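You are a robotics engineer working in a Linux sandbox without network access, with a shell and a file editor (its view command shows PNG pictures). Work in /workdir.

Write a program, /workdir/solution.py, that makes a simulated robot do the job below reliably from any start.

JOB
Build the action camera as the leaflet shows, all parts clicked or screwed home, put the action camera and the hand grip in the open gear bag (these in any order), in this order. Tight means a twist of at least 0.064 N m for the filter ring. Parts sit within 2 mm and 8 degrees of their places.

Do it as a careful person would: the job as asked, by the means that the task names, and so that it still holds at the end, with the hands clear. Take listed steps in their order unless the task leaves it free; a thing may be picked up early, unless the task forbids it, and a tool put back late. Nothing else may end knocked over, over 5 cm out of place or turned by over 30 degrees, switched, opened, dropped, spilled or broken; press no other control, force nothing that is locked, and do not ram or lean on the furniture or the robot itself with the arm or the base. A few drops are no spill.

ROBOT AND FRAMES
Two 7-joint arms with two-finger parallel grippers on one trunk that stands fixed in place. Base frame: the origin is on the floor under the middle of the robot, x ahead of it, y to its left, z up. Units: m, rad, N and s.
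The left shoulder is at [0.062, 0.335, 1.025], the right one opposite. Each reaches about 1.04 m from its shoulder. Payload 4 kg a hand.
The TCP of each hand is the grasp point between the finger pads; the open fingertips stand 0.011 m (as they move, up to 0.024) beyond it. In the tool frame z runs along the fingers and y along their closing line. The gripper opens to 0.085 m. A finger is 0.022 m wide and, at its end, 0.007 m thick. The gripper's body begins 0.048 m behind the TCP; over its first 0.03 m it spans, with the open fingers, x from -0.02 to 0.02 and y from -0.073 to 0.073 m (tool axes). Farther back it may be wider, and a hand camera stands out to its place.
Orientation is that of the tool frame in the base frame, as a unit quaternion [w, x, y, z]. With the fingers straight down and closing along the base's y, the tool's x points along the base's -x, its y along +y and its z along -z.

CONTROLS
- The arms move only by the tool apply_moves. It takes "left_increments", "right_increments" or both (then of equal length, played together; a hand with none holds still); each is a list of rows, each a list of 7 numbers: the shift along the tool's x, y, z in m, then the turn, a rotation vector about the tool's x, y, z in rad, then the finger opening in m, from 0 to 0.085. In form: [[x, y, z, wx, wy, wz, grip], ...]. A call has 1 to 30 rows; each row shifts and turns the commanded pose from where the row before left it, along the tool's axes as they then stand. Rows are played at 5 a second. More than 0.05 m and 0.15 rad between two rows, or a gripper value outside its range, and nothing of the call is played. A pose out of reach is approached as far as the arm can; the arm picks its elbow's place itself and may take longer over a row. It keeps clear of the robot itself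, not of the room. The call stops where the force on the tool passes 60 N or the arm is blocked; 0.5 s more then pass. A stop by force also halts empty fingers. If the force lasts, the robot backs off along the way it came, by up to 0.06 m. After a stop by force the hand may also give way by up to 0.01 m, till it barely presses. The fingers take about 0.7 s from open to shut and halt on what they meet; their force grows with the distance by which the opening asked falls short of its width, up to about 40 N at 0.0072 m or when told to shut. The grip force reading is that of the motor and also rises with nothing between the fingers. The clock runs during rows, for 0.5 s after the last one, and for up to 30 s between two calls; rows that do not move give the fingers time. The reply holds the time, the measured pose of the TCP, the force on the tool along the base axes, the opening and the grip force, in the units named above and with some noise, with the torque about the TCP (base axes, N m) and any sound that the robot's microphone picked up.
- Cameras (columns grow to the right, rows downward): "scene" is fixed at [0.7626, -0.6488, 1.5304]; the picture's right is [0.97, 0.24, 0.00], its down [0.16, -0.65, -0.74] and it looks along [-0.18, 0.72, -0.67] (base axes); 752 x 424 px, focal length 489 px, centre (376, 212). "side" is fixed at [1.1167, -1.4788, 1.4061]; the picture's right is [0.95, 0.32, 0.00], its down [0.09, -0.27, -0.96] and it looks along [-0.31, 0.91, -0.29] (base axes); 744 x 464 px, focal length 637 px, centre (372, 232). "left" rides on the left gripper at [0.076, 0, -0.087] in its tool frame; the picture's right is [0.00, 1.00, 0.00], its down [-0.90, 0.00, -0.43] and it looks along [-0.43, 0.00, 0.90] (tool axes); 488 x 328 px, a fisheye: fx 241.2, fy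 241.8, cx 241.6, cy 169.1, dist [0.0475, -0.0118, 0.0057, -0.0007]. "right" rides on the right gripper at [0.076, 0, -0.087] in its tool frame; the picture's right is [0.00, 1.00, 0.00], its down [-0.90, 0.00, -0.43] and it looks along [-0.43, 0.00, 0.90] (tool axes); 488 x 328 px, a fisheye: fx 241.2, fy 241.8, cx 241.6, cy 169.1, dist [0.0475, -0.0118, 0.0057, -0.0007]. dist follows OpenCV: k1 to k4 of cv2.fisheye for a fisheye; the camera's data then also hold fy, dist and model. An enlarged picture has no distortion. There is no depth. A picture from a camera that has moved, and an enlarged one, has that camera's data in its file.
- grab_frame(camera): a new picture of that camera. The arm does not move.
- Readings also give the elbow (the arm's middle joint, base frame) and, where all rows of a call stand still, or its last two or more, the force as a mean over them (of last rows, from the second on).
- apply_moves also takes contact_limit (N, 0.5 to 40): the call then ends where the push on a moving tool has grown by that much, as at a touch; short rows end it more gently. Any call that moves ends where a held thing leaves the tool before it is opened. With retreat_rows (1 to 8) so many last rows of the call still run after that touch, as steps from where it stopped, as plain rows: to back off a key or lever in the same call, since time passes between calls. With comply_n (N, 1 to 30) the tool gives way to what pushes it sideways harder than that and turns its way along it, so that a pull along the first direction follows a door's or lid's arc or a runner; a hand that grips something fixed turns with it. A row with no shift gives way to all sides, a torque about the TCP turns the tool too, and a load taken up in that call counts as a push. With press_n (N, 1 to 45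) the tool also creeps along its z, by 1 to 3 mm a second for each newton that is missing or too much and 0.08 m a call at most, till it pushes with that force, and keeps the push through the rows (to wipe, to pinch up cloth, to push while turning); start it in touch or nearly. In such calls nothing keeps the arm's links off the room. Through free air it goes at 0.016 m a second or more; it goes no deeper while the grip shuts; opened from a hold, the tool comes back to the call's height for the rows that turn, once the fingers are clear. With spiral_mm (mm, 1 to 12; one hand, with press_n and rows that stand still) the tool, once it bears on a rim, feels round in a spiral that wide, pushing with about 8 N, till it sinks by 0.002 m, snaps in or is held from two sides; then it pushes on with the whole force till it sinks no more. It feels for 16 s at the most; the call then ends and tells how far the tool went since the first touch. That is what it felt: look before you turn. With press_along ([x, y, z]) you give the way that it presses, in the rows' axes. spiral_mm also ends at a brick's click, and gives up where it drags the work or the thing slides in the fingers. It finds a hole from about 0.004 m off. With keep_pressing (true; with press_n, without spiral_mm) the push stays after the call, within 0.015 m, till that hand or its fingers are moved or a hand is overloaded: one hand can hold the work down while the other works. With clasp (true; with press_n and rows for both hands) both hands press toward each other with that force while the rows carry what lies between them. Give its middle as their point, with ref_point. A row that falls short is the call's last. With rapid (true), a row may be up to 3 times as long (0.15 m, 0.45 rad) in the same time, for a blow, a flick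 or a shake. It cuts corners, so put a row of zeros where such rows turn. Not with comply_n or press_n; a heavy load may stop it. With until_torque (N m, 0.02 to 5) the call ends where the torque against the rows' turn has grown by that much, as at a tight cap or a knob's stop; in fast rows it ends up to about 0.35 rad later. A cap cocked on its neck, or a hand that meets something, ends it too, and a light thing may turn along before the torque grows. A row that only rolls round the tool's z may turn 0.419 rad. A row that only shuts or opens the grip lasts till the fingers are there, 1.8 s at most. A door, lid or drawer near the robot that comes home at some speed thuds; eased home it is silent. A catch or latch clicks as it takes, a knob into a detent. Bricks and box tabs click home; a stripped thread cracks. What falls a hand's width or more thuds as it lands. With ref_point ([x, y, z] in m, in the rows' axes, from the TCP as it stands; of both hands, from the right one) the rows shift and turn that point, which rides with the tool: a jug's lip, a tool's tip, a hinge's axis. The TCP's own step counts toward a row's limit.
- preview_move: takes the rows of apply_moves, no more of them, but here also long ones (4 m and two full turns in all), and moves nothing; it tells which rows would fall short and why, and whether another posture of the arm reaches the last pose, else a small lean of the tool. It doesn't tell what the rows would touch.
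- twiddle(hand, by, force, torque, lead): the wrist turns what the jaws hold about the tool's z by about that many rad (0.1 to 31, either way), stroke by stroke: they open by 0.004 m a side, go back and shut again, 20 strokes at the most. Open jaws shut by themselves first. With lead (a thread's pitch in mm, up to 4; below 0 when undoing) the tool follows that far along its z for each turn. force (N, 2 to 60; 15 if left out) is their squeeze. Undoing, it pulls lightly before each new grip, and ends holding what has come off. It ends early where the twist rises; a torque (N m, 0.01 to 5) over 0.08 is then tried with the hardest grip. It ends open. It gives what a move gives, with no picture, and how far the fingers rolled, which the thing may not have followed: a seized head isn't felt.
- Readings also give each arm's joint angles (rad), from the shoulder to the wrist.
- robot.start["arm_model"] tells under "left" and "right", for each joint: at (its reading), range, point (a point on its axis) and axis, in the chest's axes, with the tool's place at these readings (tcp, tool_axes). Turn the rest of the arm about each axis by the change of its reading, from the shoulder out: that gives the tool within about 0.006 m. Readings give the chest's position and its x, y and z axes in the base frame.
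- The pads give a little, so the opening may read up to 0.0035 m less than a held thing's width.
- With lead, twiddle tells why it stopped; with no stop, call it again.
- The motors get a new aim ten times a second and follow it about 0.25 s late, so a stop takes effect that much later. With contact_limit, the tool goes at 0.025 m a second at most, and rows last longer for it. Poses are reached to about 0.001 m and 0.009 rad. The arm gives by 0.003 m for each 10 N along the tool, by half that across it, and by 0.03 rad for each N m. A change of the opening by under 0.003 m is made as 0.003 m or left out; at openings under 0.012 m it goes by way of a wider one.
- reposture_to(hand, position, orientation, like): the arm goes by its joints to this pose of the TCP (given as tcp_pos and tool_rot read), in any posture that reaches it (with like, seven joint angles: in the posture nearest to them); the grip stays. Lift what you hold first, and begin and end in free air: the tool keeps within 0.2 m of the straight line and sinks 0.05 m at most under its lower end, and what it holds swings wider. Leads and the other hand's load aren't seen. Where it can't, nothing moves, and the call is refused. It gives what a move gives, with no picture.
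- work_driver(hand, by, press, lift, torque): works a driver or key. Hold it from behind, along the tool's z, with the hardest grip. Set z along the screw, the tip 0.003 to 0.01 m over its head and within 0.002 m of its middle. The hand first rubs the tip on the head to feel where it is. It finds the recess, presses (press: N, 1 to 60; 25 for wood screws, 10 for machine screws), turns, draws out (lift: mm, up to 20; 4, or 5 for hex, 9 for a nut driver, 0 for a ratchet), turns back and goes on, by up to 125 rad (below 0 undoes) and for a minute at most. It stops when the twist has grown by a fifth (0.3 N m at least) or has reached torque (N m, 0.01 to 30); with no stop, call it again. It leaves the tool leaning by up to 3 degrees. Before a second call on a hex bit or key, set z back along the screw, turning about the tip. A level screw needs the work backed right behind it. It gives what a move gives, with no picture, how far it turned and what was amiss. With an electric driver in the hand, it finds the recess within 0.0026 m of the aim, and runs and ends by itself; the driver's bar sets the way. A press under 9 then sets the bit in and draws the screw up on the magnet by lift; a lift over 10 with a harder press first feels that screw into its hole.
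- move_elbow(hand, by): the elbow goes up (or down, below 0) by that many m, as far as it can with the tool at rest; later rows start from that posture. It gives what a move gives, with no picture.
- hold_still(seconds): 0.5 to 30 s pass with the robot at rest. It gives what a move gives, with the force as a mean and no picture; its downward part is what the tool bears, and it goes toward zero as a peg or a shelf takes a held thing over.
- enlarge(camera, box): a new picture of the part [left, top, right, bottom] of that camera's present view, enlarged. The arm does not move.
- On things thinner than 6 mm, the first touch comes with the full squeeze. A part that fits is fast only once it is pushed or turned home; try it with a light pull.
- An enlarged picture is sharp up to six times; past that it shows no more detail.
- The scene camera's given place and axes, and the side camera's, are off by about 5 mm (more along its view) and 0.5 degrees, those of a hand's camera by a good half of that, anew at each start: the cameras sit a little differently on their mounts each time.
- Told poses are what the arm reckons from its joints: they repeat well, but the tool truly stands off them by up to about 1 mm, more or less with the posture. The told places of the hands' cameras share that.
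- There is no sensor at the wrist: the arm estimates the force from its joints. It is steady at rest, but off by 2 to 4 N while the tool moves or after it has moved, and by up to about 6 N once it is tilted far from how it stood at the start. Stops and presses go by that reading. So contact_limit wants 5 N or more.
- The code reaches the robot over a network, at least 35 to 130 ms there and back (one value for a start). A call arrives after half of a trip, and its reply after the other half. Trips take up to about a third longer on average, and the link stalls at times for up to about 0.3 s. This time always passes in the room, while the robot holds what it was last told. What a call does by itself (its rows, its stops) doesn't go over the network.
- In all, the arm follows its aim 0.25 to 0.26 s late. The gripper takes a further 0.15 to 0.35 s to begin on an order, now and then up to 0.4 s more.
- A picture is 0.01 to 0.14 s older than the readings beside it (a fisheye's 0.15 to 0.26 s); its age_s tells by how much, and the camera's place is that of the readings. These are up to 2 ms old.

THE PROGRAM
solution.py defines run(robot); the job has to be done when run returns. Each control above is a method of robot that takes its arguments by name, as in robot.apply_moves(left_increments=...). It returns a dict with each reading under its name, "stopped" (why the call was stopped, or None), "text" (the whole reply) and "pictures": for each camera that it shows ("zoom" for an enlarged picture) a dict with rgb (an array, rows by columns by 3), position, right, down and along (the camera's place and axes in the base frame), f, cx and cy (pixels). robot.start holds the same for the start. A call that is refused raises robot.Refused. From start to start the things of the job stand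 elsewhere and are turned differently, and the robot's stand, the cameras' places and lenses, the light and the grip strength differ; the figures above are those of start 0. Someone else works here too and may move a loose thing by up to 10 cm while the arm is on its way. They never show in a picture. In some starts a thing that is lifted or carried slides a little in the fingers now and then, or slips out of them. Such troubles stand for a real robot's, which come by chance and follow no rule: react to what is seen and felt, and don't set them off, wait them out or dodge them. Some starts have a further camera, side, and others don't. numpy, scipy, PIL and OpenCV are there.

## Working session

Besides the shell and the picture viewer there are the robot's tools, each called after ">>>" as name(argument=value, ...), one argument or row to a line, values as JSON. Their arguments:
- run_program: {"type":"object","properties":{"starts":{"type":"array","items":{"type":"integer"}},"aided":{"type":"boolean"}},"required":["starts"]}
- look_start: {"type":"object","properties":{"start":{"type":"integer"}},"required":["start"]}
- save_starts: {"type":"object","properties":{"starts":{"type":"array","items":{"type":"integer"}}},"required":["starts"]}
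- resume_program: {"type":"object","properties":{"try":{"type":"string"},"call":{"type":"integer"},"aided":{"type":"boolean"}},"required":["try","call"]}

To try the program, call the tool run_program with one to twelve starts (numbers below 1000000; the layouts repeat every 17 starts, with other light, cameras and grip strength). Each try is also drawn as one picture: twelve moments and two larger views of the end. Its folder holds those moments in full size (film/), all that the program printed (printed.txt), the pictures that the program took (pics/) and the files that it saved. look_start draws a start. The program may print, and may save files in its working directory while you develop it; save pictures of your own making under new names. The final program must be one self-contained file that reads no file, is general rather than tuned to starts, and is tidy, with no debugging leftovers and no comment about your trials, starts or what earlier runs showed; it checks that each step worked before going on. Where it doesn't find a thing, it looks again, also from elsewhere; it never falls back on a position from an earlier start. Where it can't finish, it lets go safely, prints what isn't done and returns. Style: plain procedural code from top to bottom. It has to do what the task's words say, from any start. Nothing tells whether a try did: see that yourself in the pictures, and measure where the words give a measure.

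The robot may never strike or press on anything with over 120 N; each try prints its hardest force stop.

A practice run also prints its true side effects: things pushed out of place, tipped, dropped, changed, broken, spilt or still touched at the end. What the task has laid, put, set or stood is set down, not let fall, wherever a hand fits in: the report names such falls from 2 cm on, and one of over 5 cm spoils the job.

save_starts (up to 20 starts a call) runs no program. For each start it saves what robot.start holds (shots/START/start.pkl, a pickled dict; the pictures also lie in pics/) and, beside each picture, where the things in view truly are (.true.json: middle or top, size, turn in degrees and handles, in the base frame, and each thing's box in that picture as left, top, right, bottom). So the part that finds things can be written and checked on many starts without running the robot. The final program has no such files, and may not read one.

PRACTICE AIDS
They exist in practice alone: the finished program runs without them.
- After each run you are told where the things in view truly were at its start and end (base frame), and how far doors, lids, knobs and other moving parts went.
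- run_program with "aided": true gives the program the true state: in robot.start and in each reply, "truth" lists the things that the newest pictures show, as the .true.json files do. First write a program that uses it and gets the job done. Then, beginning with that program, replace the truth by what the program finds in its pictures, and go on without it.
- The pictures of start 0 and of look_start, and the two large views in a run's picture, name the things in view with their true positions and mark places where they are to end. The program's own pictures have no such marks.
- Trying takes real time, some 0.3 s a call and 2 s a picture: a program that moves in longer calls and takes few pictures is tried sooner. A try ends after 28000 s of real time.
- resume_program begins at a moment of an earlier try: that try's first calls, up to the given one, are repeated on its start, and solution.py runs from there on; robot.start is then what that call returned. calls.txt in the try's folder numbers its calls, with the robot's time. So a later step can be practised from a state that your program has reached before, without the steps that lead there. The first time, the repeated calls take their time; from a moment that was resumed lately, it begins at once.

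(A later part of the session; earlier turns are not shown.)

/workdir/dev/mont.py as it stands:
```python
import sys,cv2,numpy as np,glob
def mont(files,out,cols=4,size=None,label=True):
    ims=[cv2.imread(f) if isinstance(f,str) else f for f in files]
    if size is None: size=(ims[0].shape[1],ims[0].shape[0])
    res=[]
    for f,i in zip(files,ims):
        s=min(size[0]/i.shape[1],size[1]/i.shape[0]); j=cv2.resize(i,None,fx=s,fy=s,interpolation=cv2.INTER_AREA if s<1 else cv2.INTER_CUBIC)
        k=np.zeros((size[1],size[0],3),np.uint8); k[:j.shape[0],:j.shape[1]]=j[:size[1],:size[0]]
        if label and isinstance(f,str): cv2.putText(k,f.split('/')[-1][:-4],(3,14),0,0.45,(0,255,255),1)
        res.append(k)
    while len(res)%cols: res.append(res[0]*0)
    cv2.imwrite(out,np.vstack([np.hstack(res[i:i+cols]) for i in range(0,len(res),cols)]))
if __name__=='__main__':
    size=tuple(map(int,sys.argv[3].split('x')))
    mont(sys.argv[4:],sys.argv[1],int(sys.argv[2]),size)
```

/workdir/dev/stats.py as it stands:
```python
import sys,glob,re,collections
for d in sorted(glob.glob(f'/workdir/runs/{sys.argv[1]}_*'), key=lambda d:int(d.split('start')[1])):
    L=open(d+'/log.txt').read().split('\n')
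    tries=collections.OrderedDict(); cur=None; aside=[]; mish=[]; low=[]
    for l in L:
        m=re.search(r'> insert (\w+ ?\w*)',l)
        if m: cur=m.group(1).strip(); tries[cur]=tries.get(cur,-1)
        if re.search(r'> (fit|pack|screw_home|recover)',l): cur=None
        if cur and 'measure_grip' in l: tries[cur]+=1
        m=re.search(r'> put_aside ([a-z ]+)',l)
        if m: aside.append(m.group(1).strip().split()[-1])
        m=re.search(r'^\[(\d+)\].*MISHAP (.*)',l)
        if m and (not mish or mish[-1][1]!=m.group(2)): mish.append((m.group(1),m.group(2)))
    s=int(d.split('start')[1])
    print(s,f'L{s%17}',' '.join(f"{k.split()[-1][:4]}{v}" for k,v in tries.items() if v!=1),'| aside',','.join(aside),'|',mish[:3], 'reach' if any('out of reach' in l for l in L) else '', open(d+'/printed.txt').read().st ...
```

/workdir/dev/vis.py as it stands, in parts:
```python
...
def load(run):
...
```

>>> run_program(
  starts=[35,40,41,46,42,47,49,50,51,54,55,62],
  aided=true,
)

```text
start 35: the program ran to its end; ended at 741 s after 430 calls; force stops 0; side effects: cam front is still touched; picture: runs/018_start35/film.png
truly, at the start (base frame, m): action camera middle [0.52, -0.122, 0.756], turned -7.0 degrees; memory card middle [0.506, 0.053, 0.761], turned -45.0 degrees; camera battery middle [0.387, 0.132, 0.747], turned -30.0 degrees; lens module middle [0.62, 0.025, 0.764], turned -106.0 degrees; front cover middle [0.663, -0.13, 0.76], turned 106.0 degrees; filter ring middle [0.59, -0.166, 0.754], turned -45.0 degrees; lens cap middle [0.655, -0.231, 0.754], turned -45.0 degrees; shutter cap middle [0.707, -0.18, 0.753], turned 34.0 degrees; open gear bag middle [0.619, 0.315, 0.794]; hand grip middle [0.498, 0.207, 0.789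], turned -66.0 degrees; small work board middle [0.566, -0.071, 0.749], turned -45.0 degrees
truly, at the end (base frame, m): action camera middle [0.527, -0.037, 0.781], turned -29.0 degrees; memory card middle [0.551, -0.052, 0.79], turned -30.0 degrees; camera battery middle [0.539, -0.045, 0.79], turned -29.0 degrees; lens module middle [0.513, -0.03, 0.796], turned 149.0 degrees; front cover middle [0.526, -0.038, 0.8], turned -30.0 degrees; filter ring middle [0.512, -0.032, 0.811], turned -85.0 degrees; lens cap middle [0.512, -0.032, 0.814], turned 46.0 degrees; shutter cap middle [0.543, -0.049, 0.81], turned 142.0 degrees; open gear bag middle [0.619, 0.315, 0.794]; hand grip middle [0.498, 0.207, 0.79], turned -66.0 degrees; small work board middle [0.567, -0.07, 0.749], turned -45.0 degrees; camera leaflet middle [0.854, 0.088, 0.873], turned -43.0 degrees
truly, parts that move: cabin door lever turns from 0 (shut) to 40 (open) degrees: -0 at the start, -0 to -0 on the way, -0 at the end
body: stopped in row 25 (left hand): the held thing left the tool; the commanded pose is now the measured one
body: the body isn't to be seen in the fingers
body: the body isn't to be seen in the fingers
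body: the body isn't to be seen in the fingers
body: the body isn't to be seen in the fingers
body: the body isn't to be seen in the fingers
body: the body isn't to be seen in the fingers
body: the body isn't to be seen in the fingers
the body isn't to be seen in the fingers
not done: pack the body, pack the hand grip
calls 430 pics 97 time 740.6 cpu 96 rss 227

start 40: the program ran to its end; ended at 859 s after 472 calls; force stops 0; side effects: none; picture: runs/018_start40/film.png
truly, at the start (base frame, m): action camera middle [0.648, -0.139, 0.756], turned 45.0 degrees; memory card middle [0.612, 0.019, 0.761], turned -44.0 degrees; camera battery middle [0.46, 0.047, 0.758], turned 77.0 degrees; lens module middle [0.551, -0.096, 0.767], turned -76.0 degrees; front cover middle [0.788, -0.166, 0.76], turned -44.0 degrees; filter ring middle [0.7, -0.199, 0.754], turned -44.0 degrees; lens cap middle [0.766, -0.263, 0.754], turned -44.0 degrees; shutter cap middle [0.678, -0.068, 0.753], turned 135.0 degrees; open gear bag middle [0.725, 0.28, 0.794]; hand grip middle [0.537, 0.049, 0.798], turned 30.0 degrees
truly, at the end (base frame, m): action camera middle [0.727, 0.282, 0.748], turned 45.0 degrees; memory card middle [0.748, 0.303, 0.757], turned -135.0 degrees; camera battery middle [0.737, 0.293, 0.757], turned 45.0 degrees; lens module middle [0.716, 0.271, 0.763], turned -136.0 degrees; front cover middle [0.727, 0.282, 0.766], turned 45.0 degrees; filter ring middle [0.716, 0.271, 0.778], turned -1.0 degrees; lens cap middle [0.716, 0.271, 0.781], turned 92.0 degrees; shutter cap middle [0.741, 0.296, 0.777], turned -168.0 degrees; open gear bag middle [0.725, 0.28, 0.794]; hand grip middle [0.694, 0.316, 0.79], turned -180.0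 degrees; cabin door lever middle [0.679, 0.624, 1.021], turned to -0.0 degrees (shut 0.0, open 40.0)
truly, parts that move: cabin door lever turns from 0 (shut) to 40 (open) degrees: -0 at the start, -0 to -0 on the way, -0 at the end
front cover: the front cover slipped out of the fingers
done
calls 472 pics 107 time 859.4 cpu 120 rss 248

start 41: the program ran to its end; ended at 782 s after 427 calls; force stops 0; side effects: none; picture: runs/018_start41/film.png
truly, at the start (base frame, m): action camera middle [0.359, 0.015, 0.756], turned 168.0 degrees; memory card middle [0.445, 0.08, 0.761], turned -90.0 degrees; camera battery middle [0.566, 0.174, 0.752], turned -45.0 degrees; lens module middle [0.493, -0.201, 0.767], turned -177.0 degrees; front cover middle [0.435, -0.175, 0.76], turned -90.0 degrees; filter ring middle [0.337, -0.131, 0.754], turned -7.0 degrees; lens cap middle [0.35, -0.227, 0.754], turned -90.0 degrees; shutter cap middle [0.415, -0.04, 0.753], turned -131.0 degrees; open gear bag middle [0.71, 0.185, 0.794]; hand grip middle [0.423, 0.259, 0.757], turned 1.0 degrees; small work board middle [0.4, -0.05, 0.749], turned -90.0 degrees; camera leaflet middle [0.669, -0.114, 0.873], turned -90.0 degrees
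truly, at the end (base frame, m): action camera middle [0.713, 0.183, 0.748], turned -1.0 degrees; memory card middle [0.743, 0.182, 0.757], turned 179.0 degrees; camera battery middle [0.727, 0.182, 0.757], turned 179.0 degrees; lens module middle [0.698, 0.183, 0.763], turned -2.0 degrees; front cover middle [0.713, 0.183, 0.766], turned -2.0 degrees; filter ring middle [0.698, 0.183, 0.778], turned -148.0 degrees; lens cap middle [0.698, 0.183, 0.781], turned -108.0 degrees; shutter cap middle [0.733, 0.182, 0.777], turned -85.0 degrees; open gear bag middle [0.71, 0.185, 0.794]; hand grip middle [0.714, 0.235, 0.79], turned 172.0 degrees
truly, parts that move: cabin door lever turns from 0 (shut) to 40 (open) degrees: -0 at the start, -0 to -0 on the way, -0 at the end
battery: the battery slipped out of the fingers
done
calls 427 pics 98 time 782.2 cpu 108 rss 239

start 46: the program ran to its end; ended at 741 s after 435 calls; force stops 0; side effects: none; picture: runs/018_start46/film.png
truly, at the start (base frame, m): action camera middle [0.575, -0.159, 0.756], turned -85.0 degrees; memory card middle [0.541, 0.018, 0.761], turned -45.0 degrees; camera battery middle [0.334, 0.013, 0.752], turned -71.0 degrees; lens module middle [0.689, -0.07, 0.767], turned 80.0 degrees; front cover middle [0.753, -0.22, 0.76], turned 120.0 degrees; filter ring middle [0.587, -0.041, 0.754], turned -153.0 degrees; lens cap middle [0.691, -0.267, 0.754], turned -45.0 degrees; shutter cap middle [0.648, -0.178, 0.753], turned -77.0 degrees; open gear bag middle [0.654, 0.28, 0.794]; hand grip middle [0.435, -0.071, 0.798], turned -159.0 degrees
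truly, at the end (base frame, m): action camera middle [0.66, 0.286, 0.748], turned -135.0 degrees; memory card middle [0.64, 0.266, 0.757], turned -135.0 degrees; camera battery middle [0.651, 0.276, 0.757], turned -135.0 degrees; lens module middle [0.671, 0.297, 0.763], turned 45.0 degrees; front cover middle [0.66, 0.286, 0.766], turned -135.0 degrees; filter ring middle [0.671, 0.297, 0.778], turned -131.0 degrees; lens cap middle [0.671, 0.297, 0.781], turned 81.0 degrees; shutter cap middle [0.646, 0.272, 0.777], turned 129.0 degrees; open gear bag middle [0.654, 0.28, 0.794]; hand grip middle [0.622, 0.317, 0.79], turned -36.0 degrees; cabin door lever middle [0.608, 0.624, 1.021], turned to -0.0 degrees (shut 0.0, open 40.0); cabin door middle [0.404, 0.828, 0.999], turned to 0.0 degrees (shut 0.0, open 100.0)
truly, parts that move: cabin door lever turns from 0 (shut) to 40 (open) degrees: -0 at the start, -0 to -0 on the way, -0 at the end; cabin door turns from 0 (shut) to 100 (open) degrees: 0 at the start, 0 to 0 on the way, 0 at the end
done
calls 435 pics 92 time 741.1 cpu 95 rss 226

start 42: the program ran to its end; ended at 870 s after 494 calls; force stops 0; side effects: none; picture: runs/018_start42/film.png
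truly, at the start (base frame, m): action camera middle [0.668, -0.1, 0.756], turned -72.0 degrees; memory card middle [0.612, 0.018, 0.761], turned -45.0 degrees; camera battery middle [0.489, 0.052, 0.761], turned -58.0 degrees; lens module middle [0.599, -0.186, 0.764], turned 52.0 degrees; front cover middle [0.785, -0.17, 0.76], turned -45.0 degrees; filter ring middle [0.706, -0.173, 0.754], turned 120.0 degrees; lens cap middle [0.762, -0.267, 0.754], turned -45.0 degrees; shutter cap middle [0.707, -0.239, 0.753], turned 13.0 degrees; open gear bag middle [0.725, 0.28, 0.794]; hand grip middle [0.474, -0.108, 0.789], turned -17.0 degrees
truly, at the end (base frame, m): action camera middle [0.732, 0.287, 0.748], turned -133.0 degrees; memory card middle [0.712, 0.266, 0.757], turned -133.0 degrees; camera battery middle [0.722, 0.277, 0.757], turned 47.0 degrees; lens module middle [0.742, 0.298, 0.763], turned -133.0 degrees; front cover middle [0.732, 0.287, 0.766], turned -132.0 degrees; filter ring middle [0.742, 0.298, 0.778], turned 66.0 degrees; lens cap middle [0.742, 0.298, 0.781], turned 22.0 degrees; shutter cap middle [0.718, 0.272, 0.777], turned 41.0 degrees; open gear bag middle [0.725, 0.28, 0.794]; hand grip middle [0.692, 0.315, 0.79], turned 132.0 degrees; cabin door lever middle [0.679, 0.624, 1.021], turned to -0.0 degrees (shut 0.0, open 40.0)
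truly, parts that move: cabin door lever turns from 0 (shut) to 40 (open) degrees: -0 at the start, -0 to -0 on the way, -0 at the end
front cover: stopped in row 2 (right hand): the held thing left the tool; the commanded pose is now the measured one
done
calls 494 pics 110 time 869.8 cpu 117 rss 246

start 47: the program ran to its end; ended at 1612 s after 901 calls; force stops 0; side effects: none; picture: runs/018_start47/film.png
truly, at the start (base frame, m): action camera middle [0.652, -0.055, 0.756], turned -138.0 degrees; memory card middle [0.576, 0.053, 0.761], turned -45.0 degrees; camera battery middle [0.667, 0.124, 0.752], turned -100.0 degrees; lens module middle [0.52, -0.078, 0.767], turned -72.0 degrees; front cover middle [0.75, -0.134, 0.76], turned -45.0 degrees; filter ring middle [0.661, -0.166, 0.754], turned -45.0 degrees; lens cap middle [0.726, -0.231, 0.754], turned -45.0 degrees; shutter cap middle [0.687, -0.213, 0.753], turned -128.0 degrees; open gear bag middle [0.69, 0.315, 0.794]; hand grip middle [0.457, 0.05, 0.798], turned -78.0 degrees
truly, at the end (base frame, m): action camera middle [0.618, -0.064, 0.756], turned -150.0 degrees; memory card middle [0.588, 0.025, 0.75], turned 30.0 degrees; camera battery middle [0.667, 0.124, 0.752], turned -100.0 degrees; lens module middle [0.52, -0.078, 0.767], turned -72.0 degrees; front cover middle [0.75, -0.134, 0.76], turned -45.0 degrees; filter ring middle [0.661, -0.166, 0.754], turned -45.0 degrees; lens cap middle [0.726, -0.231, 0.754], turned -45.0 degrees; shutter cap middle [0.687, -0.213, 0.753], turned -128.0 degrees; open gear bag middle [0.69, 0.315, 0.794]; hand grip middle [0.458, 0.05, 0.798], turned -78.0 degrees; cabin door lever middle [0.644, 0.66, 1.021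], turned to -0.0 degrees (shut 0.0, open 40.0)
truly, parts that move: cabin door lever turns from 0 (shut) to 40 (open) degrees: -0 at the start, -0 to -0 on the way, -0 at the end
memory card: the memory card slipped out of the fingers
memory card: the memory card can't be got at
memory card: the memory card can't be got at
memory card: the memory card can't be got at
memory card: the memory card can't be got at
memory card: the memory card can't be got at
memory card: the memory card can't be got at
memory card: the memory card can't be got at
not done: fit the memory card, fit the battery, fit the lens module, fit the front cover, fit the filter ring, fit the lens cap, fit the shutter cap, pack the body, pack the hand grip
calls 901 pics 260 time 1612.2 cpu 321 rss 274

start 49: the program ran to its end; ended at 730 s after 429 calls; force stops 0; side effects: none; picture: runs/018_start49/film.png
truly, at the start (base frame, m): action camera middle [0.544, -0.144, 0.756], turned 59.0 degrees; memory card middle [0.576, -0.018, 0.761], turned -45.0 degrees; camera battery middle [0.419, -0.095, 0.752], turned 73.0 degrees; lens module middle [0.677, -0.116, 0.767], turned 69.0 degrees; front cover middle [0.728, -0.197, 0.76], turned 59.0 degrees; filter ring middle [0.661, -0.237, 0.754], turned -45.0 degrees; lens cap middle [0.746, -0.299, 0.754], turned -103.0 degrees; shutter cap middle [0.617, -0.127, 0.753], turned -38.0 degrees; open gear bag middle [0.69, 0.244, 0.794]; hand grip middle [0.505, 0.107, 0.789], turned 81.0 degrees; small work board middle [0.636, -0.141, 0.749], turned -45.0 degrees
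truly, at the end (base frame, m): action camera middle [0.692, 0.246, 0.748], turned -135.0 degrees; memory card middle [0.671, 0.225, 0.757], turned -135.0 degrees; camera battery middle [0.681, 0.236, 0.757], turned -135.0 degrees; lens module middle [0.702, 0.257, 0.763], turned -136.0 degrees; front cover middle [0.692, 0.246, 0.766], turned -135.0 degrees; filter ring middle [0.702, 0.257, 0.778], turned 168.0 degrees; lens cap middle [0.702, 0.257, 0.781], turned -122.0 degrees; shutter cap middle [0.677, 0.232, 0.777], turned -51.0 degrees; open gear bag middle [0.69, 0.244, 0.794]; hand grip middle [0.654, 0.287, 0.79], turned -147.0 degrees; cabin door lever middle [0.644, 0.589, 1.021], turned to -0.0 degrees (shut 0.0, open 40.0); cabin door middle [0.439, 0.793, 0.999], turned to 0.0 degrees (shut 0.0, open 100.0)
truly, parts that move: cabin door lever turns from 0 (shut) to 40 (open) degrees: -0 at the start, -0 to -0 on the way, -0 at the end; cabin door turns from 0 (shut) to 100 (open) degrees: 0 at the start, 0 to 0 on the way, 0 at the end
done
calls 429 pics 92 time 729.8 cpu 92 rss 232

start 50: the program ran to its end; ended at 804 s after 463 calls; force stops 0; side effects: none; picture: runs/018_start50/film.png
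truly, at the start (base frame, m): action camera middle [0.547, -0.073, 0.756], turned -175.0 degrees; memory card middle [0.576, 0.053, 0.761], turned -45.0 degrees; camera battery middle [0.387, -0.012, 0.752], turned -96.0 degrees; lens module middle [0.67, -0.006, 0.767], turned -111.0 degrees; front cover middle [0.718, -0.109, 0.76], turned 140.0 degrees; filter ring middle [0.654, -0.179, 0.754], turned -104.0 degrees; lens cap middle [0.726, -0.231, 0.754], turned -45.0 degrees; shutter cap middle [0.739, -0.189, 0.753], turned 35.0 degrees; open gear bag middle [0.69, 0.315, 0.794]; hand grip middle [0.412, 0.101, 0.789], turned 147.0 degrees
truly, at the end (base frame, m): action camera middle [0.692, 0.318, 0.748], turned -135.0 degrees; memory card middle [0.672, 0.298, 0.757], turned -135.0 degrees; camera battery middle [0.682, 0.309, 0.757], turned -135.0 degrees; lens module middle [0.703, 0.329, 0.763], turned -136.0 degrees; front cover middle [0.692, 0.318, 0.766], turned -135.0 degrees; filter ring middle [0.703, 0.329, 0.778], turned -71.0 degrees; lens cap middle [0.703, 0.329, 0.781], turned 69.0 degrees; shutter cap middle [0.678, 0.304, 0.777], turned -126.0 degrees; open gear bag middle [0.69, 0.315, 0.794]; hand grip middle [0.656, 0.353, 0.79], turned -75.0 degrees; cabin door lever middle [0.644, 0.66, 1.021], turned to -0.0 degrees (shut 0.0, open 40.0)
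truly, parts that move: cabin door lever turns from 0 (shut) to 40 (open) degrees: -0 at the start, -0 to -0 on the way, -0 at the end
done
calls 463 pics 97 time 804.4 cpu 98 rss 230

start 51: the program ran to its end; ended at 771 s after 457 calls; force stops 0; side effects: none; picture: runs/018_start51/film.png
truly, at the start (base frame, m): action camera middle [0.629, -0.033, 0.756], turned 123.0 degrees; memory card middle [0.541, 0.088, 0.761], turned -45.0 degrees; camera battery middle [0.531, 0.244, 0.752], turned 129.0 degrees; lens module middle [0.704, 0.006, 0.766], turned -73.0 degrees; front cover middle [0.754, -0.132, 0.76], turned 141.0 degrees; filter ring middle [0.626, -0.131, 0.754], turned -45.0 degrees; lens cap middle [0.691, -0.196, 0.754], turned -45.0 degrees; shutter cap middle [0.572, -0.094, 0.753], turned -160.0 degrees; open gear bag middle [0.654, 0.35, 0.794]; hand grip middle [0.429, 0.061, 0.798], turned 2.0 degrees; small work board middle [0.601, -0.035, 0.749], turned -45.0 degrees
truly, at the end (base frame, m): action camera middle [0.657, 0.35, 0.748], turned -135.0 degrees; memory card middle [0.638, 0.33, 0.757], turned -135.0 degrees; camera battery middle [0.647, 0.341, 0.757], turned -135.0 degrees; lens module middle [0.668, 0.361, 0.763], turned -136.0 degrees; front cover middle [0.657, 0.35, 0.766], turned -136.0 degrees; filter ring middle [0.668, 0.361, 0.778], turned 31.0 degrees; lens cap middle [0.668, 0.361, 0.781], turned 91.0 degrees; shutter cap middle [0.643, 0.336, 0.777], turned 39.0 degrees; open gear bag middle [0.654, 0.35, 0.794]; hand grip middle [0.62, 0.387, 0.79], turned 142.0 degrees; cabin door lever middle [0.608, 0.695, 1.021], turned to -0.0 degrees (shut 0.0, open 40.0)
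truly, parts that move: cabin door lever turns from 0 (shut) to 40 (open) degrees: -0 at the start, -0 to -0 on the way, -0 at the end
done
calls 457 pics 101 time 770.7 cpu 98 rss 233

start 54: the program ran to its end; ended at 867 s after 505 calls; force stops 0; side effects: none; picture: runs/018_start54/film.png
truly, at the start (base frame, m): action camera middle [0.651, -0.074, 0.756], turned -71.0 degrees; memory card middle [0.58, 0.053, 0.761], turned -46.0 degrees; camera battery middle [0.465, 0.065, 0.761], turned 126.0 degrees; lens module middle [0.584, -0.001, 0.767], turned 13.0 degrees; front cover middle [0.732, -0.127, 0.76], turned 19.0 degrees; filter ring middle [0.663, -0.167, 0.754], turned -46.0 degrees; lens cap middle [0.727, -0.233, 0.754], turned -46.0 degrees; shutter cap middle [0.568, -0.093, 0.753], turned 102.0 degrees; open gear bag middle [0.69, 0.315, 0.794]; hand grip middle [0.423, 0.126, 0.789], turned 1.0 degrees
truly, at the end (base frame, m): action camera middle [0.689, 0.314, 0.748], turned 44.0 degrees; memory card middle [0.71, 0.333, 0.757], turned 44.0 degrees; camera battery middle [0.7, 0.323, 0.757], turned -136.0 degrees; lens module middle [0.678, 0.303, 0.763], turned 44.0 degrees; front cover middle [0.689, 0.314, 0.766], turned 44.0 degrees; filter ring middle [0.678, 0.303, 0.778], turned -33.0 degrees; lens cap middle [0.678, 0.303, 0.781], turned -115.0 degrees; shutter cap middle [0.704, 0.328, 0.777], turned -50.0 degrees; open gear bag middle [0.69, 0.315, 0.794]; hand grip middle [0.657, 0.352, 0.79], turned 137.0 degrees; cabin door lever middle [0.644, 0.66, 1.021], turned to -0.0 degrees (shut 0.0, open 40.0)
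truly, parts that move: cabin door lever turns from 0 (shut) to 40 (open) degrees: -0 at the start, -0 to -0 on the way, -0 at the end
done
calls 505 pics 115 time 867.0 cpu 108 rss 226

start 55: the program ran to its end; ended at 951 s after 485 calls; force stops 0; side effects: float grip on the floor; picture: runs/018_start55/film.png
truly, at the start (base frame, m): action camera middle [0.541, -0.101, 0.756], turned 25.0 degrees; memory card middle [0.541, 0.018, 0.761], turned -45.0 degrees; camera battery middle [0.605, 0.081, 0.752], turned 81.0 degrees; lens module middle [0.63, -0.029, 0.767], turned 55.0 degrees; front cover middle [0.714, -0.17, 0.76], turned -45.0 degrees; filter ring middle [0.626, -0.202, 0.754], turned -45.0 degrees; lens cap middle [0.699, -0.262, 0.754], turned -9.0 degrees; shutter cap middle [0.624, -0.091, 0.753], turned 178.0 degrees; open gear bag middle [0.654, 0.28, 0.794]; hand grip middle [0.393, -0.088, 0.789], turned -30.0 degrees
truly, at the end (base frame, m): action camera middle [0.657, 0.282, 0.748], turned -137.0 degrees; memory card middle [0.636, 0.262, 0.757], turned -137.0 degrees; camera battery middle [0.646, 0.272, 0.757], turned 43.0 degrees; lens module middle [0.668, 0.292, 0.763], turned -136.0 degrees; front cover middle [0.657, 0.282, 0.766], turned -135.0 degrees; filter ring middle [0.668, 0.292, 0.778], turned 151.0 degrees; lens cap middle [0.668, 0.292, 0.781], turned 30.0 degrees; shutter cap middle [0.643, 0.268, 0.777], turned -151.0 degrees; open gear bag middle [0.654, 0.28, 0.794]; hand grip middle [0.302, 0.342, 0.017], turned -143.0 degrees; cabin door lever middle [0.608, 0.624, 1.021], turned to -0.0 degrees (shut 0.0, open 40.0); cabin door middle [0.404, 0.828, 0.999], turned to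 0.0 degrees (shut 0.0, open 100.0)
truly, parts that move: cabin door lever turns from 0 (shut) to 40 (open) degrees: -0 at the start, -0 to -0 on the way, -0 at the end; cabin door turns from 0 (shut) to 100 (open) degrees: 0 at the start, 0 to 0 on the way, 0 at the end
hand grip: the hand grip slipped out of the fingers
hand grip: the hand grip isn't to be seen
hand grip: the hand grip isn't to be seen
hand grip: the hand grip isn't to be seen
hand grip: the hand grip isn't to be seen
hand grip: the hand grip isn't to be seen
hand grip: the hand grip isn't to be seen
hand grip: the hand grip isn't to be seen
not done: pack the hand grip
calls 485 pics 123 time 950.5 cpu 165 rss 274

start 62: the program ran to its end; ended at 1807 s after 1108 calls; force stops 0; side effects: none; picture: runs/018_start62/film.png
truly, at the start (base frame, m): action camera middle [0.652, -0.044, 0.756], turned -45.0 degrees; memory card middle [0.606, 0.094, 0.761], turned -45.0 degrees; camera battery middle [0.664, 0.13, 0.747], turned 37.0 degrees; lens module middle [0.685, 0.013, 0.767], turned -37.0 degrees; front cover middle [0.779, -0.093, 0.76], turned -45.0 degrees; filter ring middle [0.699, -0.098, 0.754], turned -18.0 degrees; lens cap middle [0.756, -0.19, 0.754], turned -45.0 degrees; shutter cap middle [0.747, -0.142, 0.753], turned -166.0 degrees; open gear bag middle [0.725, 0.35, 0.794]; hand grip middle [0.584, 0.129, 0.798], turned 146.0 degrees
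truly, at the end (base frame, m): action camera middle [0.611, -0.007, 0.756], turned -30.0 degrees; memory card middle [0.603, 0.064, 0.75], turned -31.0 degrees; camera battery middle [0.664, 0.13, 0.747], turned 37.0 degrees; lens module middle [0.685, 0.013, 0.767], turned -37.0 degrees; front cover middle [0.78, -0.094, 0.76], turned -45.0 degrees; filter ring middle [0.699, -0.098, 0.754], turned -18.0 degrees; lens cap middle [0.756, -0.19, 0.754], turned -45.0 degrees; shutter cap middle [0.748, -0.142, 0.753], turned -166.0 degrees; open gear bag middle [0.725, 0.35, 0.794]; hand grip middle [0.491, 0.084, 0.798], turned 135.0 degrees
memory card: the memory card slipped out of the fingers
memory card: the memory card can't be got at
memory card: the memory card can't be got at
memory card: the memory card can't be got at
memory card: the memory card can't be got at
memory card: the memory card can't be got at
memory card: the memory card can't be got at
memory card: the memory card can't be got at
not done: fit the memory card, fit the battery, fit the lens module, fit the front cover, fit the filter ring, fit the lens cap, fit the shutter cap, pack the body, pack the hand grip
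calls 1108 pics 313 time 1806.6 cpu 354 rss 275
```

```bash
cd /workdir; python3 dev/stats.py 018; for s in 35 40 41 42; do echo == $s; grep -m1 -B9 -A7 -E "MISHAP.*(slipped|left the tool)" runs/018_start$s/log.txt | cut -c1-220; done
```

```text
35 L1  | aside body,battery | [('406', 'stopped in row 25 (left hand): the held thing left the tool; the commanded pose is now the measured one'), ('409', "the body isn't to be seen in the fingers")]  not done: pack the body, pack 
40 L6  | aside body,cover,body | [('165', 'the front cover slipped out of the fingers')]  done
41 L7  | aside grip | [('82', 'the battery slipped out of the fingers')]  done
42 L8 card2 | aside body,module,cover | [('236', 'stopped in row 2 (right hand): the held thing left the tool; the commanded pose is now the measured one')]  done
46 L12 cove2 | aside body | []  done
47 L13 card-1 | aside body,body,body,body,body,body,body,body,body,body,body,body,body,body,body,body,body,body,body,body,body,body,body,body,body,body,body,body,body,body,body,body,body,body,body | [('51', 'the memory card slipped out of the fingers'), ('172', "the memory card can't be got at")]  not done: fit the memory card,
49 L15 card2 | aside body | []  done
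50 L16 card4 | aside body | []  done
51 L0  | aside body,module,cover | []  done
54 L3  | aside body,body,body,body,body,cap | []  done
55 L4 cove2 | aside body | [('404', 'the hand grip slipped out of the fingers'), ('417', "the hand grip isn't to be seen")]  not done: pack the hand grip
62 L11 card-1 | aside body,grip,body,body,body,body,body,body,body,body,body,body,body,body,body,body,body,body,body,body,body,body,body,body,body,body,body,body,body,body,body,body,body,body,body,body,body,body,body,body,body,body,body,body,body,body,body | [('89', 'the memory card slipped out of the fingers'), ('242', "the memory card can't be got at")]  not done: fit the memory card,
== 35
[391] 670s  gap_of shutter cap = -0.160  [0.81, 0.81, 0.89, 0.89, 0.3, 0.3, 0.26, 0.26] 0.9s
[391] 670s > pack body
[393] 676s  locate_bag =  <621.1,316.3,740.0 y134.8 t0.0>[0.619, 0.315, 0.794]  0.8s
[395] 682s  locate body =  <520.0,-70.0,749.3 y-91.5 t0.1> true [0.519, -0.07, 0.756] -91.0 0 [0.79] 0.6s
[395] 682s  > pick body left 0.048 <0.0,0.0,43.5 y-0.0 t0.0>
[399] 697s   measure body pic89 = True <518.5,-70.2,748.3 y-91.6 t0.0> d=[-1.47 -0.17 -1.  ] [0.8] 0.4s
[401] 700s   guard <519.0,-69.9,794.2 y-91.5 t0.2> F [0.0, -0.1, 0.9] Tz 0.05 w 0.0592 
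[402] 701s   settle [-0.36  0.12 -0.54] [-0.18 -0.01 -0.11] calls 1
[405] 710s  TEXT ['stopped in row 25 (left hand): the held thing left the tool; the commanded pose is now the measured one']
[406] 711s  MISHAP stopped in row 25 (left hand): the held thing left the tool; the commanded pose is now the measured one
[406] 711s > recover
[407] 712s  > set_down <526.0,-38.0,749.0 y-30.0 t0.0>
[409] 716s   MISHAP the body isn't to be seen in the fingers
[409] 716s  MISHAP the body isn't to be seen in the fingers
[409] 716s > recover
[410] 718s  > set_down <526.0,-38.0,749.0 y-30.0 t0.0>
[412] 720s   MISHAP the body isn't to be seen in the fingers
== 40
[151] 279s    measure front cover pic39 = False <788.9,-165.4,748.9 y-44.2 t0.0> d=[0. 0. 0.] [0.06] 0.2s
[155] 286s   find_part front cover [pic41] = [<753.6,-115.5,749.0 y-42.9 t0.0>,0.465]   0.3s
[157] 289s   locate front cover =  <753.1,-115.9,748.9 y-42.7 t0.0> true [0.753, -0.116, 0.76] -43.0 0 [0.9] 2.0s
[157] 289s   > pick front cover right 0.074 <-0.0,-3.8,20.3 y90.0 t17.2>
[159] 293s    measure front cover pic43 = True <752.8,-115.5,748.4 y-42.7 t0.0> d=[-0.36  0.39 -0.53] [0.8] 0.3s
[161] 296s    guard <750.1,-117.9,770.9 y47.3 t17.2> F [-1.2, 0.2, 1.8] Tz 0.06 w 0.0848 
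[162] 296s    settle [ 0.35 -0.02 -0.46] [ 0.    0.02 -0.01] calls 1
[164] 300s   > set_down <672.0,-132.0,749.0 y-30.0 t0.0>
[165] 302s    TEXT ['stopped in row 6 (right hand): the held thing left the tool; the commanded pose is now the measured one']
[165] 302s    MISHAP the front cover slipped out of the fingers
[165] 302s   MISHAP the front cover slipped out of the fingers
[165] 302s  MISHAP the front cover slipped out of the fingers
[165] 302s > recover
[167] 304s > survey
[176] 326s  find_furniture board [pic44,pic45,pic46,pic47] = [<675.7,-101.4,740.0 y135.7 t0.0>,1.126]   3.1s
[176] 326s  find_furniture leaflet [pic44,pic45,pic46,pic47] = [<890.7,-18.8,740.0 y-35.4 t0.0>,0.400]   4.3s
[176] 326s  find_furniture bag [pic44,pic45,pic46,pic47] = [<729.1,279.9,740.0 y134.5 t0.0>,0.383]   2.4s
== 41
[68] 145s > fit battery
[70] 148s  locate body =  <359.6,15.6,749.1 y167.4 t0.1> true [0.359, 0.016, 0.756] 167.0 0 [0.78] 0.7s
[72] 153s  locate battery =  <566.0,173.5,740.0 y135.3 t0.0> true [0.566, 0.174, 0.752] -45.0 0 [0.99] 0.7s
[72] 153s  > pick battery left 0.040 <0.0,0.0,35.6 y180.0 t0.0>
[76] 168s   measure battery pic21 = True <565.9,172.9,740.2 y135.4 t0.0> d=[-0.15 -0.58  0.2 ] [0.94] 0.3s
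[78] 171s   guard <566.0,172.9,778.3 y-44.9 t0.1> F [0.0, -1.9, 0.0] Tz -0.07 w 0.0511 
[79] 171s   settle [ 0.35  0.04 -0.18] [0.04 0.11 0.29] calls 1
[81] 174s  > insert battery <13.9,-0.0,4.0 y-0.0 t0.0>
[82] 177s   TEXT ['stopped in row 10 (left hand): the held thing left the tool; the commanded pose is now the measured one']
[82] 177s   MISHAP the battery slipped out of the fingers
[82] 177s  MISHAP the battery slipped out of the fingers
[82] 177s > recover
[84] 179s > survey
[93] 198s  find_furniture board [pic22,pic23,pic24,pic25] = [<402.7,-48.3,740.0 y89.8 t0.0>,0.779]   2.8s
[93] 198s  find_furniture leaflet [pic22,pic23,pic24,pic25] = [<572.2,-115.2,740.0 y-89.8 t0.0>,1.059]   3.6s
[93] 198s  find_furniture bag [pic22,pic23,pic24,pic25] = [<712.5,184.1,740.0 y90.0 t0.0>,0.350]   2.2s
[93] 198s  find_part hand grip [pic22,pic23,pic24,pic25] = [<426.0,208.9,757.0 y91.9 t90.0>,0.462]   1.5s
== 42
[221] 379s   guard STOP <618.8,-81.9,789.7 y119.6 t0.1> F [-1.7, 0.3, 1.2] Tz 0.19 w 0.048 in body [-0.05  0.6  15.24]
[222] 381s   press 10 <619.0,-81.6,789.4 y119.6 t0.3> F [-2.0, -1.0, 10.1] Tz 0.18 w 0.048 in body [-0.2   0.99 14.95]
[223] 383s   press 18 <619.8,-81.4,789.1 y119.6 t0.4> F [-4.7, -1.6, 18.5] Tz 0.19 w 0.048 in body [ 0.04  1.86 14.65]
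[230] 390s  gap_of front cover = 0.084  [0.58, 0.65, 0.84, 0.84, 0.83, 0.34, 0.15, 0.15] 0.8s
[232] 399s  guard STOP <618.8,-82.5,805.7 y-60.7 t0.0> F [-0.7, 0.0, 2.2] Tz 0.09 w 0.024 
[233] 401s  press 18 <620.0,-81.9,805.0 y-60.7 t0.3> F [-4.6, -2.1, 18.2] Tz 0.17 w 0.0248 
[234] 403s  TEXT ['heard: snap']
[234] 403s  press 26 <620.1,-81.6,804.3 y-60.7 t0.3> F [-6.5, -3.8, 25.8] Tz 0.08 w 0.0216 
[235] 404s  TEXT ['stopped in row 2 (right hand): the held thing left the tool; the commanded pose is now the measured one']
[236] 405s  MISHAP stopped in row 2 (right hand): the held thing left the tool; the commanded pose is now the measured one
[236] 405s > recover
[238] 407s > survey
[247] 428s  find_furniture board [pic57,pic58,pic59,pic60] = [<676.2,-105.4,740.0 y135.2 t0.0>,1.234]   2.6s
[247] 428s  find_furniture leaflet [pic57,pic58,pic59,pic60] = [<957.5,18.0,740.0 y-45.0 t0.0>,0.181]   3.0s
[247] 428s  find_furniture bag [pic57,pic58,pic59,pic60] = [<728.0,279.2,740.0 y134.6 t0.0>,0.376]   1.6s
[247] 428s  find_part hand grip [pic57,pic58,pic59,pic60] = [<475.4,-108.4,740.0 y-15.2 t0.0>,0.731]   1.1s
[247] 428s  find_part body [pic57,pic58,pic59,pic60] = [<623.0,-81.0,749.0 y-62.0 t0.0>,0.900]   0.8s
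```

```bash
cd /workdir; for s in 47 55 62; do echo == $s; grep -m1 -B9 -A5 -E "MISHAP.*(slipped|left the tool)" runs/018_start$s/log.txt | cut -c1-220; done; grep -c JOINTS runs/018*/log.txt
```

```text
== 47
[39] 81s > fit memory card
[41] 107s  locate body =  <652.1,-55.2,749.0 y-138.3 t0.0> true [0.652, -0.055, 0.756] -138.0 0 [0.97] 0.7s
[43] 110s  locate memory card =  <576.2,53.4,749.0 y135.0 t0.0> true [0.576, 0.053, 0.761] -45.0 0 [0.72] 0.8s
[43] 110s  > pick memory card right 0.002 <0.0,0.0,37.4 y-90.0 t0.0>
[45] 114s   measure memory card pic15 = True <576.3,53.4,749.4 y135.0 t0.0> d=[0.14 0.02 0.4 ] [0.72] 0.3s
[47] 117s   guard <576.1,53.0,788.8 y45.2 t0.1> F [-0.3, 2.5, 2.0] Tz 0.09 w 0.0127 
[48] 118s   settle [-0.24  0.19  0.13] [-0.15 -0.03 -0.18] calls 1
[50] 120s  > insert memory card <29.0,0.0,4.0 y180.0 t0.0>
[51] 122s   TEXT ['stopped in row 6 (right hand): the held thing left the tool; the commanded pose is now the measured one']
[51] 122s   MISHAP the memory card slipped out of the fingers
[51] 122s  MISHAP the memory card slipped out of the fingers
[51] 122s > recover
[53] 124s > survey
[62] 144s  find_furniture board [pic16,pic17,pic18,pic19] = [<635.1,-66.8,740.0 y135.1 t0.0>,1.085]   3.1s
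[62] 144s  find_furniture leaflet [pic16,pic17,pic18,pic19] = [<832.5,23.1,740.0 y-47.6 t0.0>,0.618]   4.4s
== 55
[390] 675s   measure body pic85 = True <657.2,282.8,741.4 y-135.5 t0.1> d=[0.33 1.18 0.69] [0.81] 0.3s
[392] 679s > pack hand grip
[394] 682s  locate_bag =  <658.4,280.1,740.0 y134.9 t0.0>[0.654, 0.28, 0.794]  1.0s
[396] 689s  locate hand grip =  <393.7,-87.9,740.2 y16.6 t0.2> true [0.393, -0.088, 0.789] -30.0 0 [0.63, 0.64] 1.2s
[396] 689s  > pick hand grip left 0.034 <0.0,0.0,103.4 y180.0 t0.0>
[398] 696s   measure hand grip pic88 = True <392.9,-87.4,740.5 y16.5 t0.1> d=[-0.85  0.5   0.32] [0.63] 0.3s
[400] 698s   guard <393.0,-87.0,847.3 y-163.7 t0.2> F [-0.9, 0.2, 0.6] Tz -0.04 w 0.0451 
[401] 699s   settle [-0.26  0.26 -0.58] [0.07 0.03 0.15] calls 1
[404] 706s  TEXT ['stopped in row 17 (left hand): the held thing left the tool; the commanded pose is now the measured one']
[404] 706s  MISHAP the hand grip slipped out of the fingers
[404] 706s > recover
[405] 708s  TRUTH moved hand grip [0.344, 0.297, 0.36] -> [0.302, 0.342, 0.017] -143.0 90
[405] 708s  TEXT ['heard: thud']
[406] 708s > survey
[415] 727s  find_furniture board [pic89,pic90,pic91,pic92] = [<604.5,-105.3,740.0 y135.0 t0.0>,1.224]   2.1s
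== 62
[76] 168s    guard STOP <491.6,83.1,851.3 y-30.0 t0.4> F [0.2, -2.3, 1.4] Tz 0.06 w 0.034 in body [-118.58  -37.32    0.06]
[79] 171s    measure hand grip pic22 = True <491.8,83.5,747.7 y0.1 t0.1> d=[ 0.97 -0.36 -1.02] [0.6] 0.3s
[81] 174s  locate memory card =  <607.2,93.9,748.9 y135.0 t0.0> true [0.606, 0.094, 0.761] -45.0 0 [0.86] 0.7s
[81] 174s  > pick memory card left 0.002 <0.0,0.0,37.4 y-90.0 t0.0>
[83] 178s   measure memory card pic24 = True <608.0,95.4,750.7 y135.0 t0.0> d=[0.73 1.5  1.79] [0.65] 0.3s
[85] 182s   guard <608.6,95.2,790.8 y44.9 t0.1> F [-0.7, 0.1, 0.2] Tz 0.15 w 0.0132 
[86] 182s   settle [ 0.07  0.   -0.62] [-0.03  0.08  0.1 ] calls 1
[88] 185s  > insert memory card <29.0,-0.0,4.0 y180.0 t0.0>
[89] 186s   TEXT ['stopped in row 5 (left hand): the held thing left the tool; the commanded pose is now the measured one']
[89] 186s   MISHAP the memory card slipped out of the fingers
[89] 186s  MISHAP the memory card slipped out of the fingers
[89] 186s > recover
[91] 189s > survey
[100] 208s  find_furniture board [pic25,pic26,pic27,pic28] = [<667.3,-26.6,740.0 y135.1 t0.0>,1.179]   2.7s
[100] 208s  find_furniture leaflet [pic25,pic26,pic27,pic28] = [<890.8,63.7,740.0 y-52.9 t0.0>,0.392]   3.9s
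runs/018_start35/log.txt:0
runs/018_start40/log.txt:0
runs/018_start41/log.txt:4
runs/018_start42/log.txt:0
runs/018_start46/log.txt:0
runs/018_start47/log.txt:0
runs/018_start49/log.txt:0
runs/018_start50/log.txt:0
runs/018_start51/log.txt:0
runs/018_start54/log.txt:0
runs/018_start55/log.txt:0
runs/018_start62/log.txt:0
```

```bash
cd /workdir; python3 - <<'E'
import pickle,numpy as np
np.set_printoptions(precision=3,suppress=True,linewidth=200)
for s,a,b in ((55,400,406),(35,402,410),(47,48,52),(62,86,90),(41,79,83),(40,162,166)):
    J=pickle.load(open(f'runs/018_start{s}/joints.pkl','rb'))
    print(s)
    for c,h,j,t in J:
        if a<=c<=b: print('  ',c,h,t[:3,3],j)
E
grep -n "TRUTH" runs/018_start{55,35,47,62,41,40}/log.txt | cut -c1-200 | head -30; grep JOINTS runs/018_start41/log.txt; python3 dev/see.py 018_start35 3 500 89- 90- 91-; ls runs/018_start55/film
```

```text
55
   400 left [ 0.393 -0.087  0.847] [ 0.489  0.86  -0.752  1.452  0.627  1.077  1.489]
   401 left [ 0.393 -0.087  0.845] [ 0.49   0.866 -0.749  1.454  0.63   1.07   1.487]
   402 left [ 0.393 -0.087  0.845] [ 0.49   0.866 -0.749  1.454  0.63   1.072  1.487]
   403 left [ 0.393 -0.087  0.86 ] [ 0.485  0.845 -0.761  1.438  0.614  1.103  1.501]
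   404 left [0.496 0.184 0.895] [ 0.113  0.538 -0.305  1.688  0.188  0.942  0.386]
   405 left [0.496 0.184 0.895] [ 0.115  0.536 -0.305  1.688  0.19   0.944  0.384]
   406 left [0.496 0.184 0.935] [ 0.105  0.483 -0.318  1.627  0.168  1.052  0.403]
35
   402 left [ 0.518 -0.07   0.792] [ 0.539  0.99  -0.379  1.171  0.365  1.045  0.653]
   403 left [ 0.518 -0.07   0.792] [ 0.539  0.991 -0.379  1.169  0.365  1.045  0.658]
   404 left [ 0.518 -0.07   0.808] [ 0.538  0.97  -0.386  1.159  0.358  1.079  0.663]
   405 left [0.514 0.188 0.862] [ 0.449  0.583  0.211  1.703 -0.138  0.85  -0.958]
   406 left [0.499 0.196 0.892] [ 0.431  0.513  0.209  1.714 -0.136  0.922 -0.942]
   407 left [0.499 0.196 0.912] [ 0.436  0.485  0.216  1.684 -0.127  0.979 -0.949]
   408 left [ 0.525 -0.038  0.812] [ 0.609  0.895 -0.117  1.241  0.106  1.009 -0.215]
   410 left [ 0.524 -0.038  0.831] [ 0.607  0.871 -0.119  1.225  0.105  1.052 -0.213]
47
   48 right [0.576 0.053 0.787] [ 0.599  1.042 -0.094  1.     0.094  1.101  0.099]
   49 right [0.576 0.053 0.787] [ 0.599  1.042 -0.094  1.     0.094  1.101  0.099]
   50 right [0.576 0.053 0.803] [ 0.599  1.023 -0.096  0.99   0.093  1.133  0.101]
   51 right [0.588 0.018 0.823] [ 0.586  0.965  0.019  1.038 -0.021  1.136 -0.332]
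   52 right [0.588 0.018 0.822] [ 0.588  0.967  0.019  1.038 -0.021  1.136 -0.332]
62
   86 left [0.608 0.095 0.789] [ 0.25   0.958 -0.314  1.237  0.309  0.991 -1.389]
   87 left [0.608 0.096 0.789] [ 0.248  0.958 -0.314  1.237  0.309  0.991 -1.389]
   88 left [0.608 0.096 0.804] [ 0.248  0.935 -0.318  1.229  0.3    1.021 -1.384]
   89 left [0.591 0.034 0.831] [ 0.356  0.93  -0.333  1.145  0.302  1.112 -1.368]
   90 left [0.591 0.034 0.831] [ 0.356  0.93  -0.332  1.145  0.302  1.112 -1.368]
41
   79 left [0.566 0.173 0.776] [ 0.792  0.99   0.901  1.564 -0.873  1.028  1.147]
   80 left [0.566 0.172 0.776] [ 0.794  0.99   0.901  1.564 -0.873  1.028  1.14 ]
   81 left [0.566 0.172 0.792] [ 0.799  0.965  0.913  1.555 -0.848  1.054  1.122]
   82 left [0.425 0.092 0.826] [ 1.25   0.819  1.086  1.887 -0.876  1.     0.698]
   83 left [0.425 0.092 0.826] [ 1.25   0.819  1.084  1.885 -0.874  1.002  0.698]
40
   162 right [ 0.75  -0.118  0.769] [-0.007  1.168 -0.604  0.991  0.504  0.852  0.342]
   163 right [ 0.75  -0.118  0.769] [-0.007  1.168 -0.604  0.991  0.504  0.852  0.342]
   164 right [ 0.75  -0.118  0.785] [-0.009  1.145 -0.609  0.988  0.496  0.876  0.344]
   165 right [ 0.674 -0.135  0.792] [-0.14   1.038 -0.702  1.306  0.543  0.771  0.473]
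   166 right [ 0.674 -0.135  0.791] [-0.14   1.04  -0.702  1.306  0.543  0.771  0.473]
runs/018_start55/log.txt:178:[263] 474s   TRUTH moved action camera [0.552, -0.099, 0.756] -> [0.545, -0.118, 0.756] -59.0 0
runs/018_start55/log.txt:271:[405] 708s  TRUTH moved hand grip [0.344, 0.297, 0.36] -> [0.302, 0.342, 0.017] -143.0 90
runs/018_start35/log.txt:195:[305] 549s   TRUTH moved action camera [0.533, -0.047, 0.756] -> [0.524, -0.068, 0.756] -69.0 0
runs/018_start35/log.txt:204:[321] 573s   TRUTH moved action camera [0.523, -0.07, 0.756] -> [0.517, -0.068, 0.756] -90.0 0
runs/018_start62/log.txt:469:[666] 1122s    TRUTH moved action camera [0.61, -0.005, 0.756] -> [0.657, -0.04, 0.756] 150.0 0
runs/018_start41/log.txt:193:[265] 499s   TRUTH moved action camera [0.366, 0.017, 0.756] -> [0.389, 0.023, 0.756] 62.0 0
runs/018_start41/log.txt:202:[281] 522s   TRUTH moved action camera [0.386, 0.027, 0.756] -> [0.392, 0.022, 0.756] 45.0 0
runs/018_start40/log.txt:96:[150] 279s    TRUTH moved front cover [0.788, -0.166, 0.76] -> [0.753, -0.116, 0.76] -43.0 0
runs/018_start40/log.txt:227:[330] 605s   TRUTH moved action camera [0.615, -0.063, 0.756] -> [0.61, -0.082, 0.756] -56.0 0
[208] 399s   JOINTS apply_moves left [ 0.9   0.65  0.17  1.83 -0.17  0.67  2.72] [ 0.46 -0.8   0.67 -2.55]
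[210] 401s   JOINTS apply_moves left [ 0.9   0.65  0.17  1.83 -0.16  0.67  2.72] [ 0.46 -0.8   0.67 -2.55]
[211] 402s   JOINTS apply_moves left [ 0.9   0.65  0.17  1.83 -0.16  0.67  2.72] [ 0.46 -0.8   0.66 -2.56]
[212] 403s   JOINTS apply_moves left [ 0.9   0.65  0.17  1.83 -0.16  0.67  2.72] [ 0.46 -0.8   0.67 -2.55]
00_0s.png
01_28s.png
02_77s.png
03_122s.png
04_177s.png
05_221s.png
06_309s.png
07_385s.png
08_530s.png
09_653s.png
10_860s.png
11_951s.png
```

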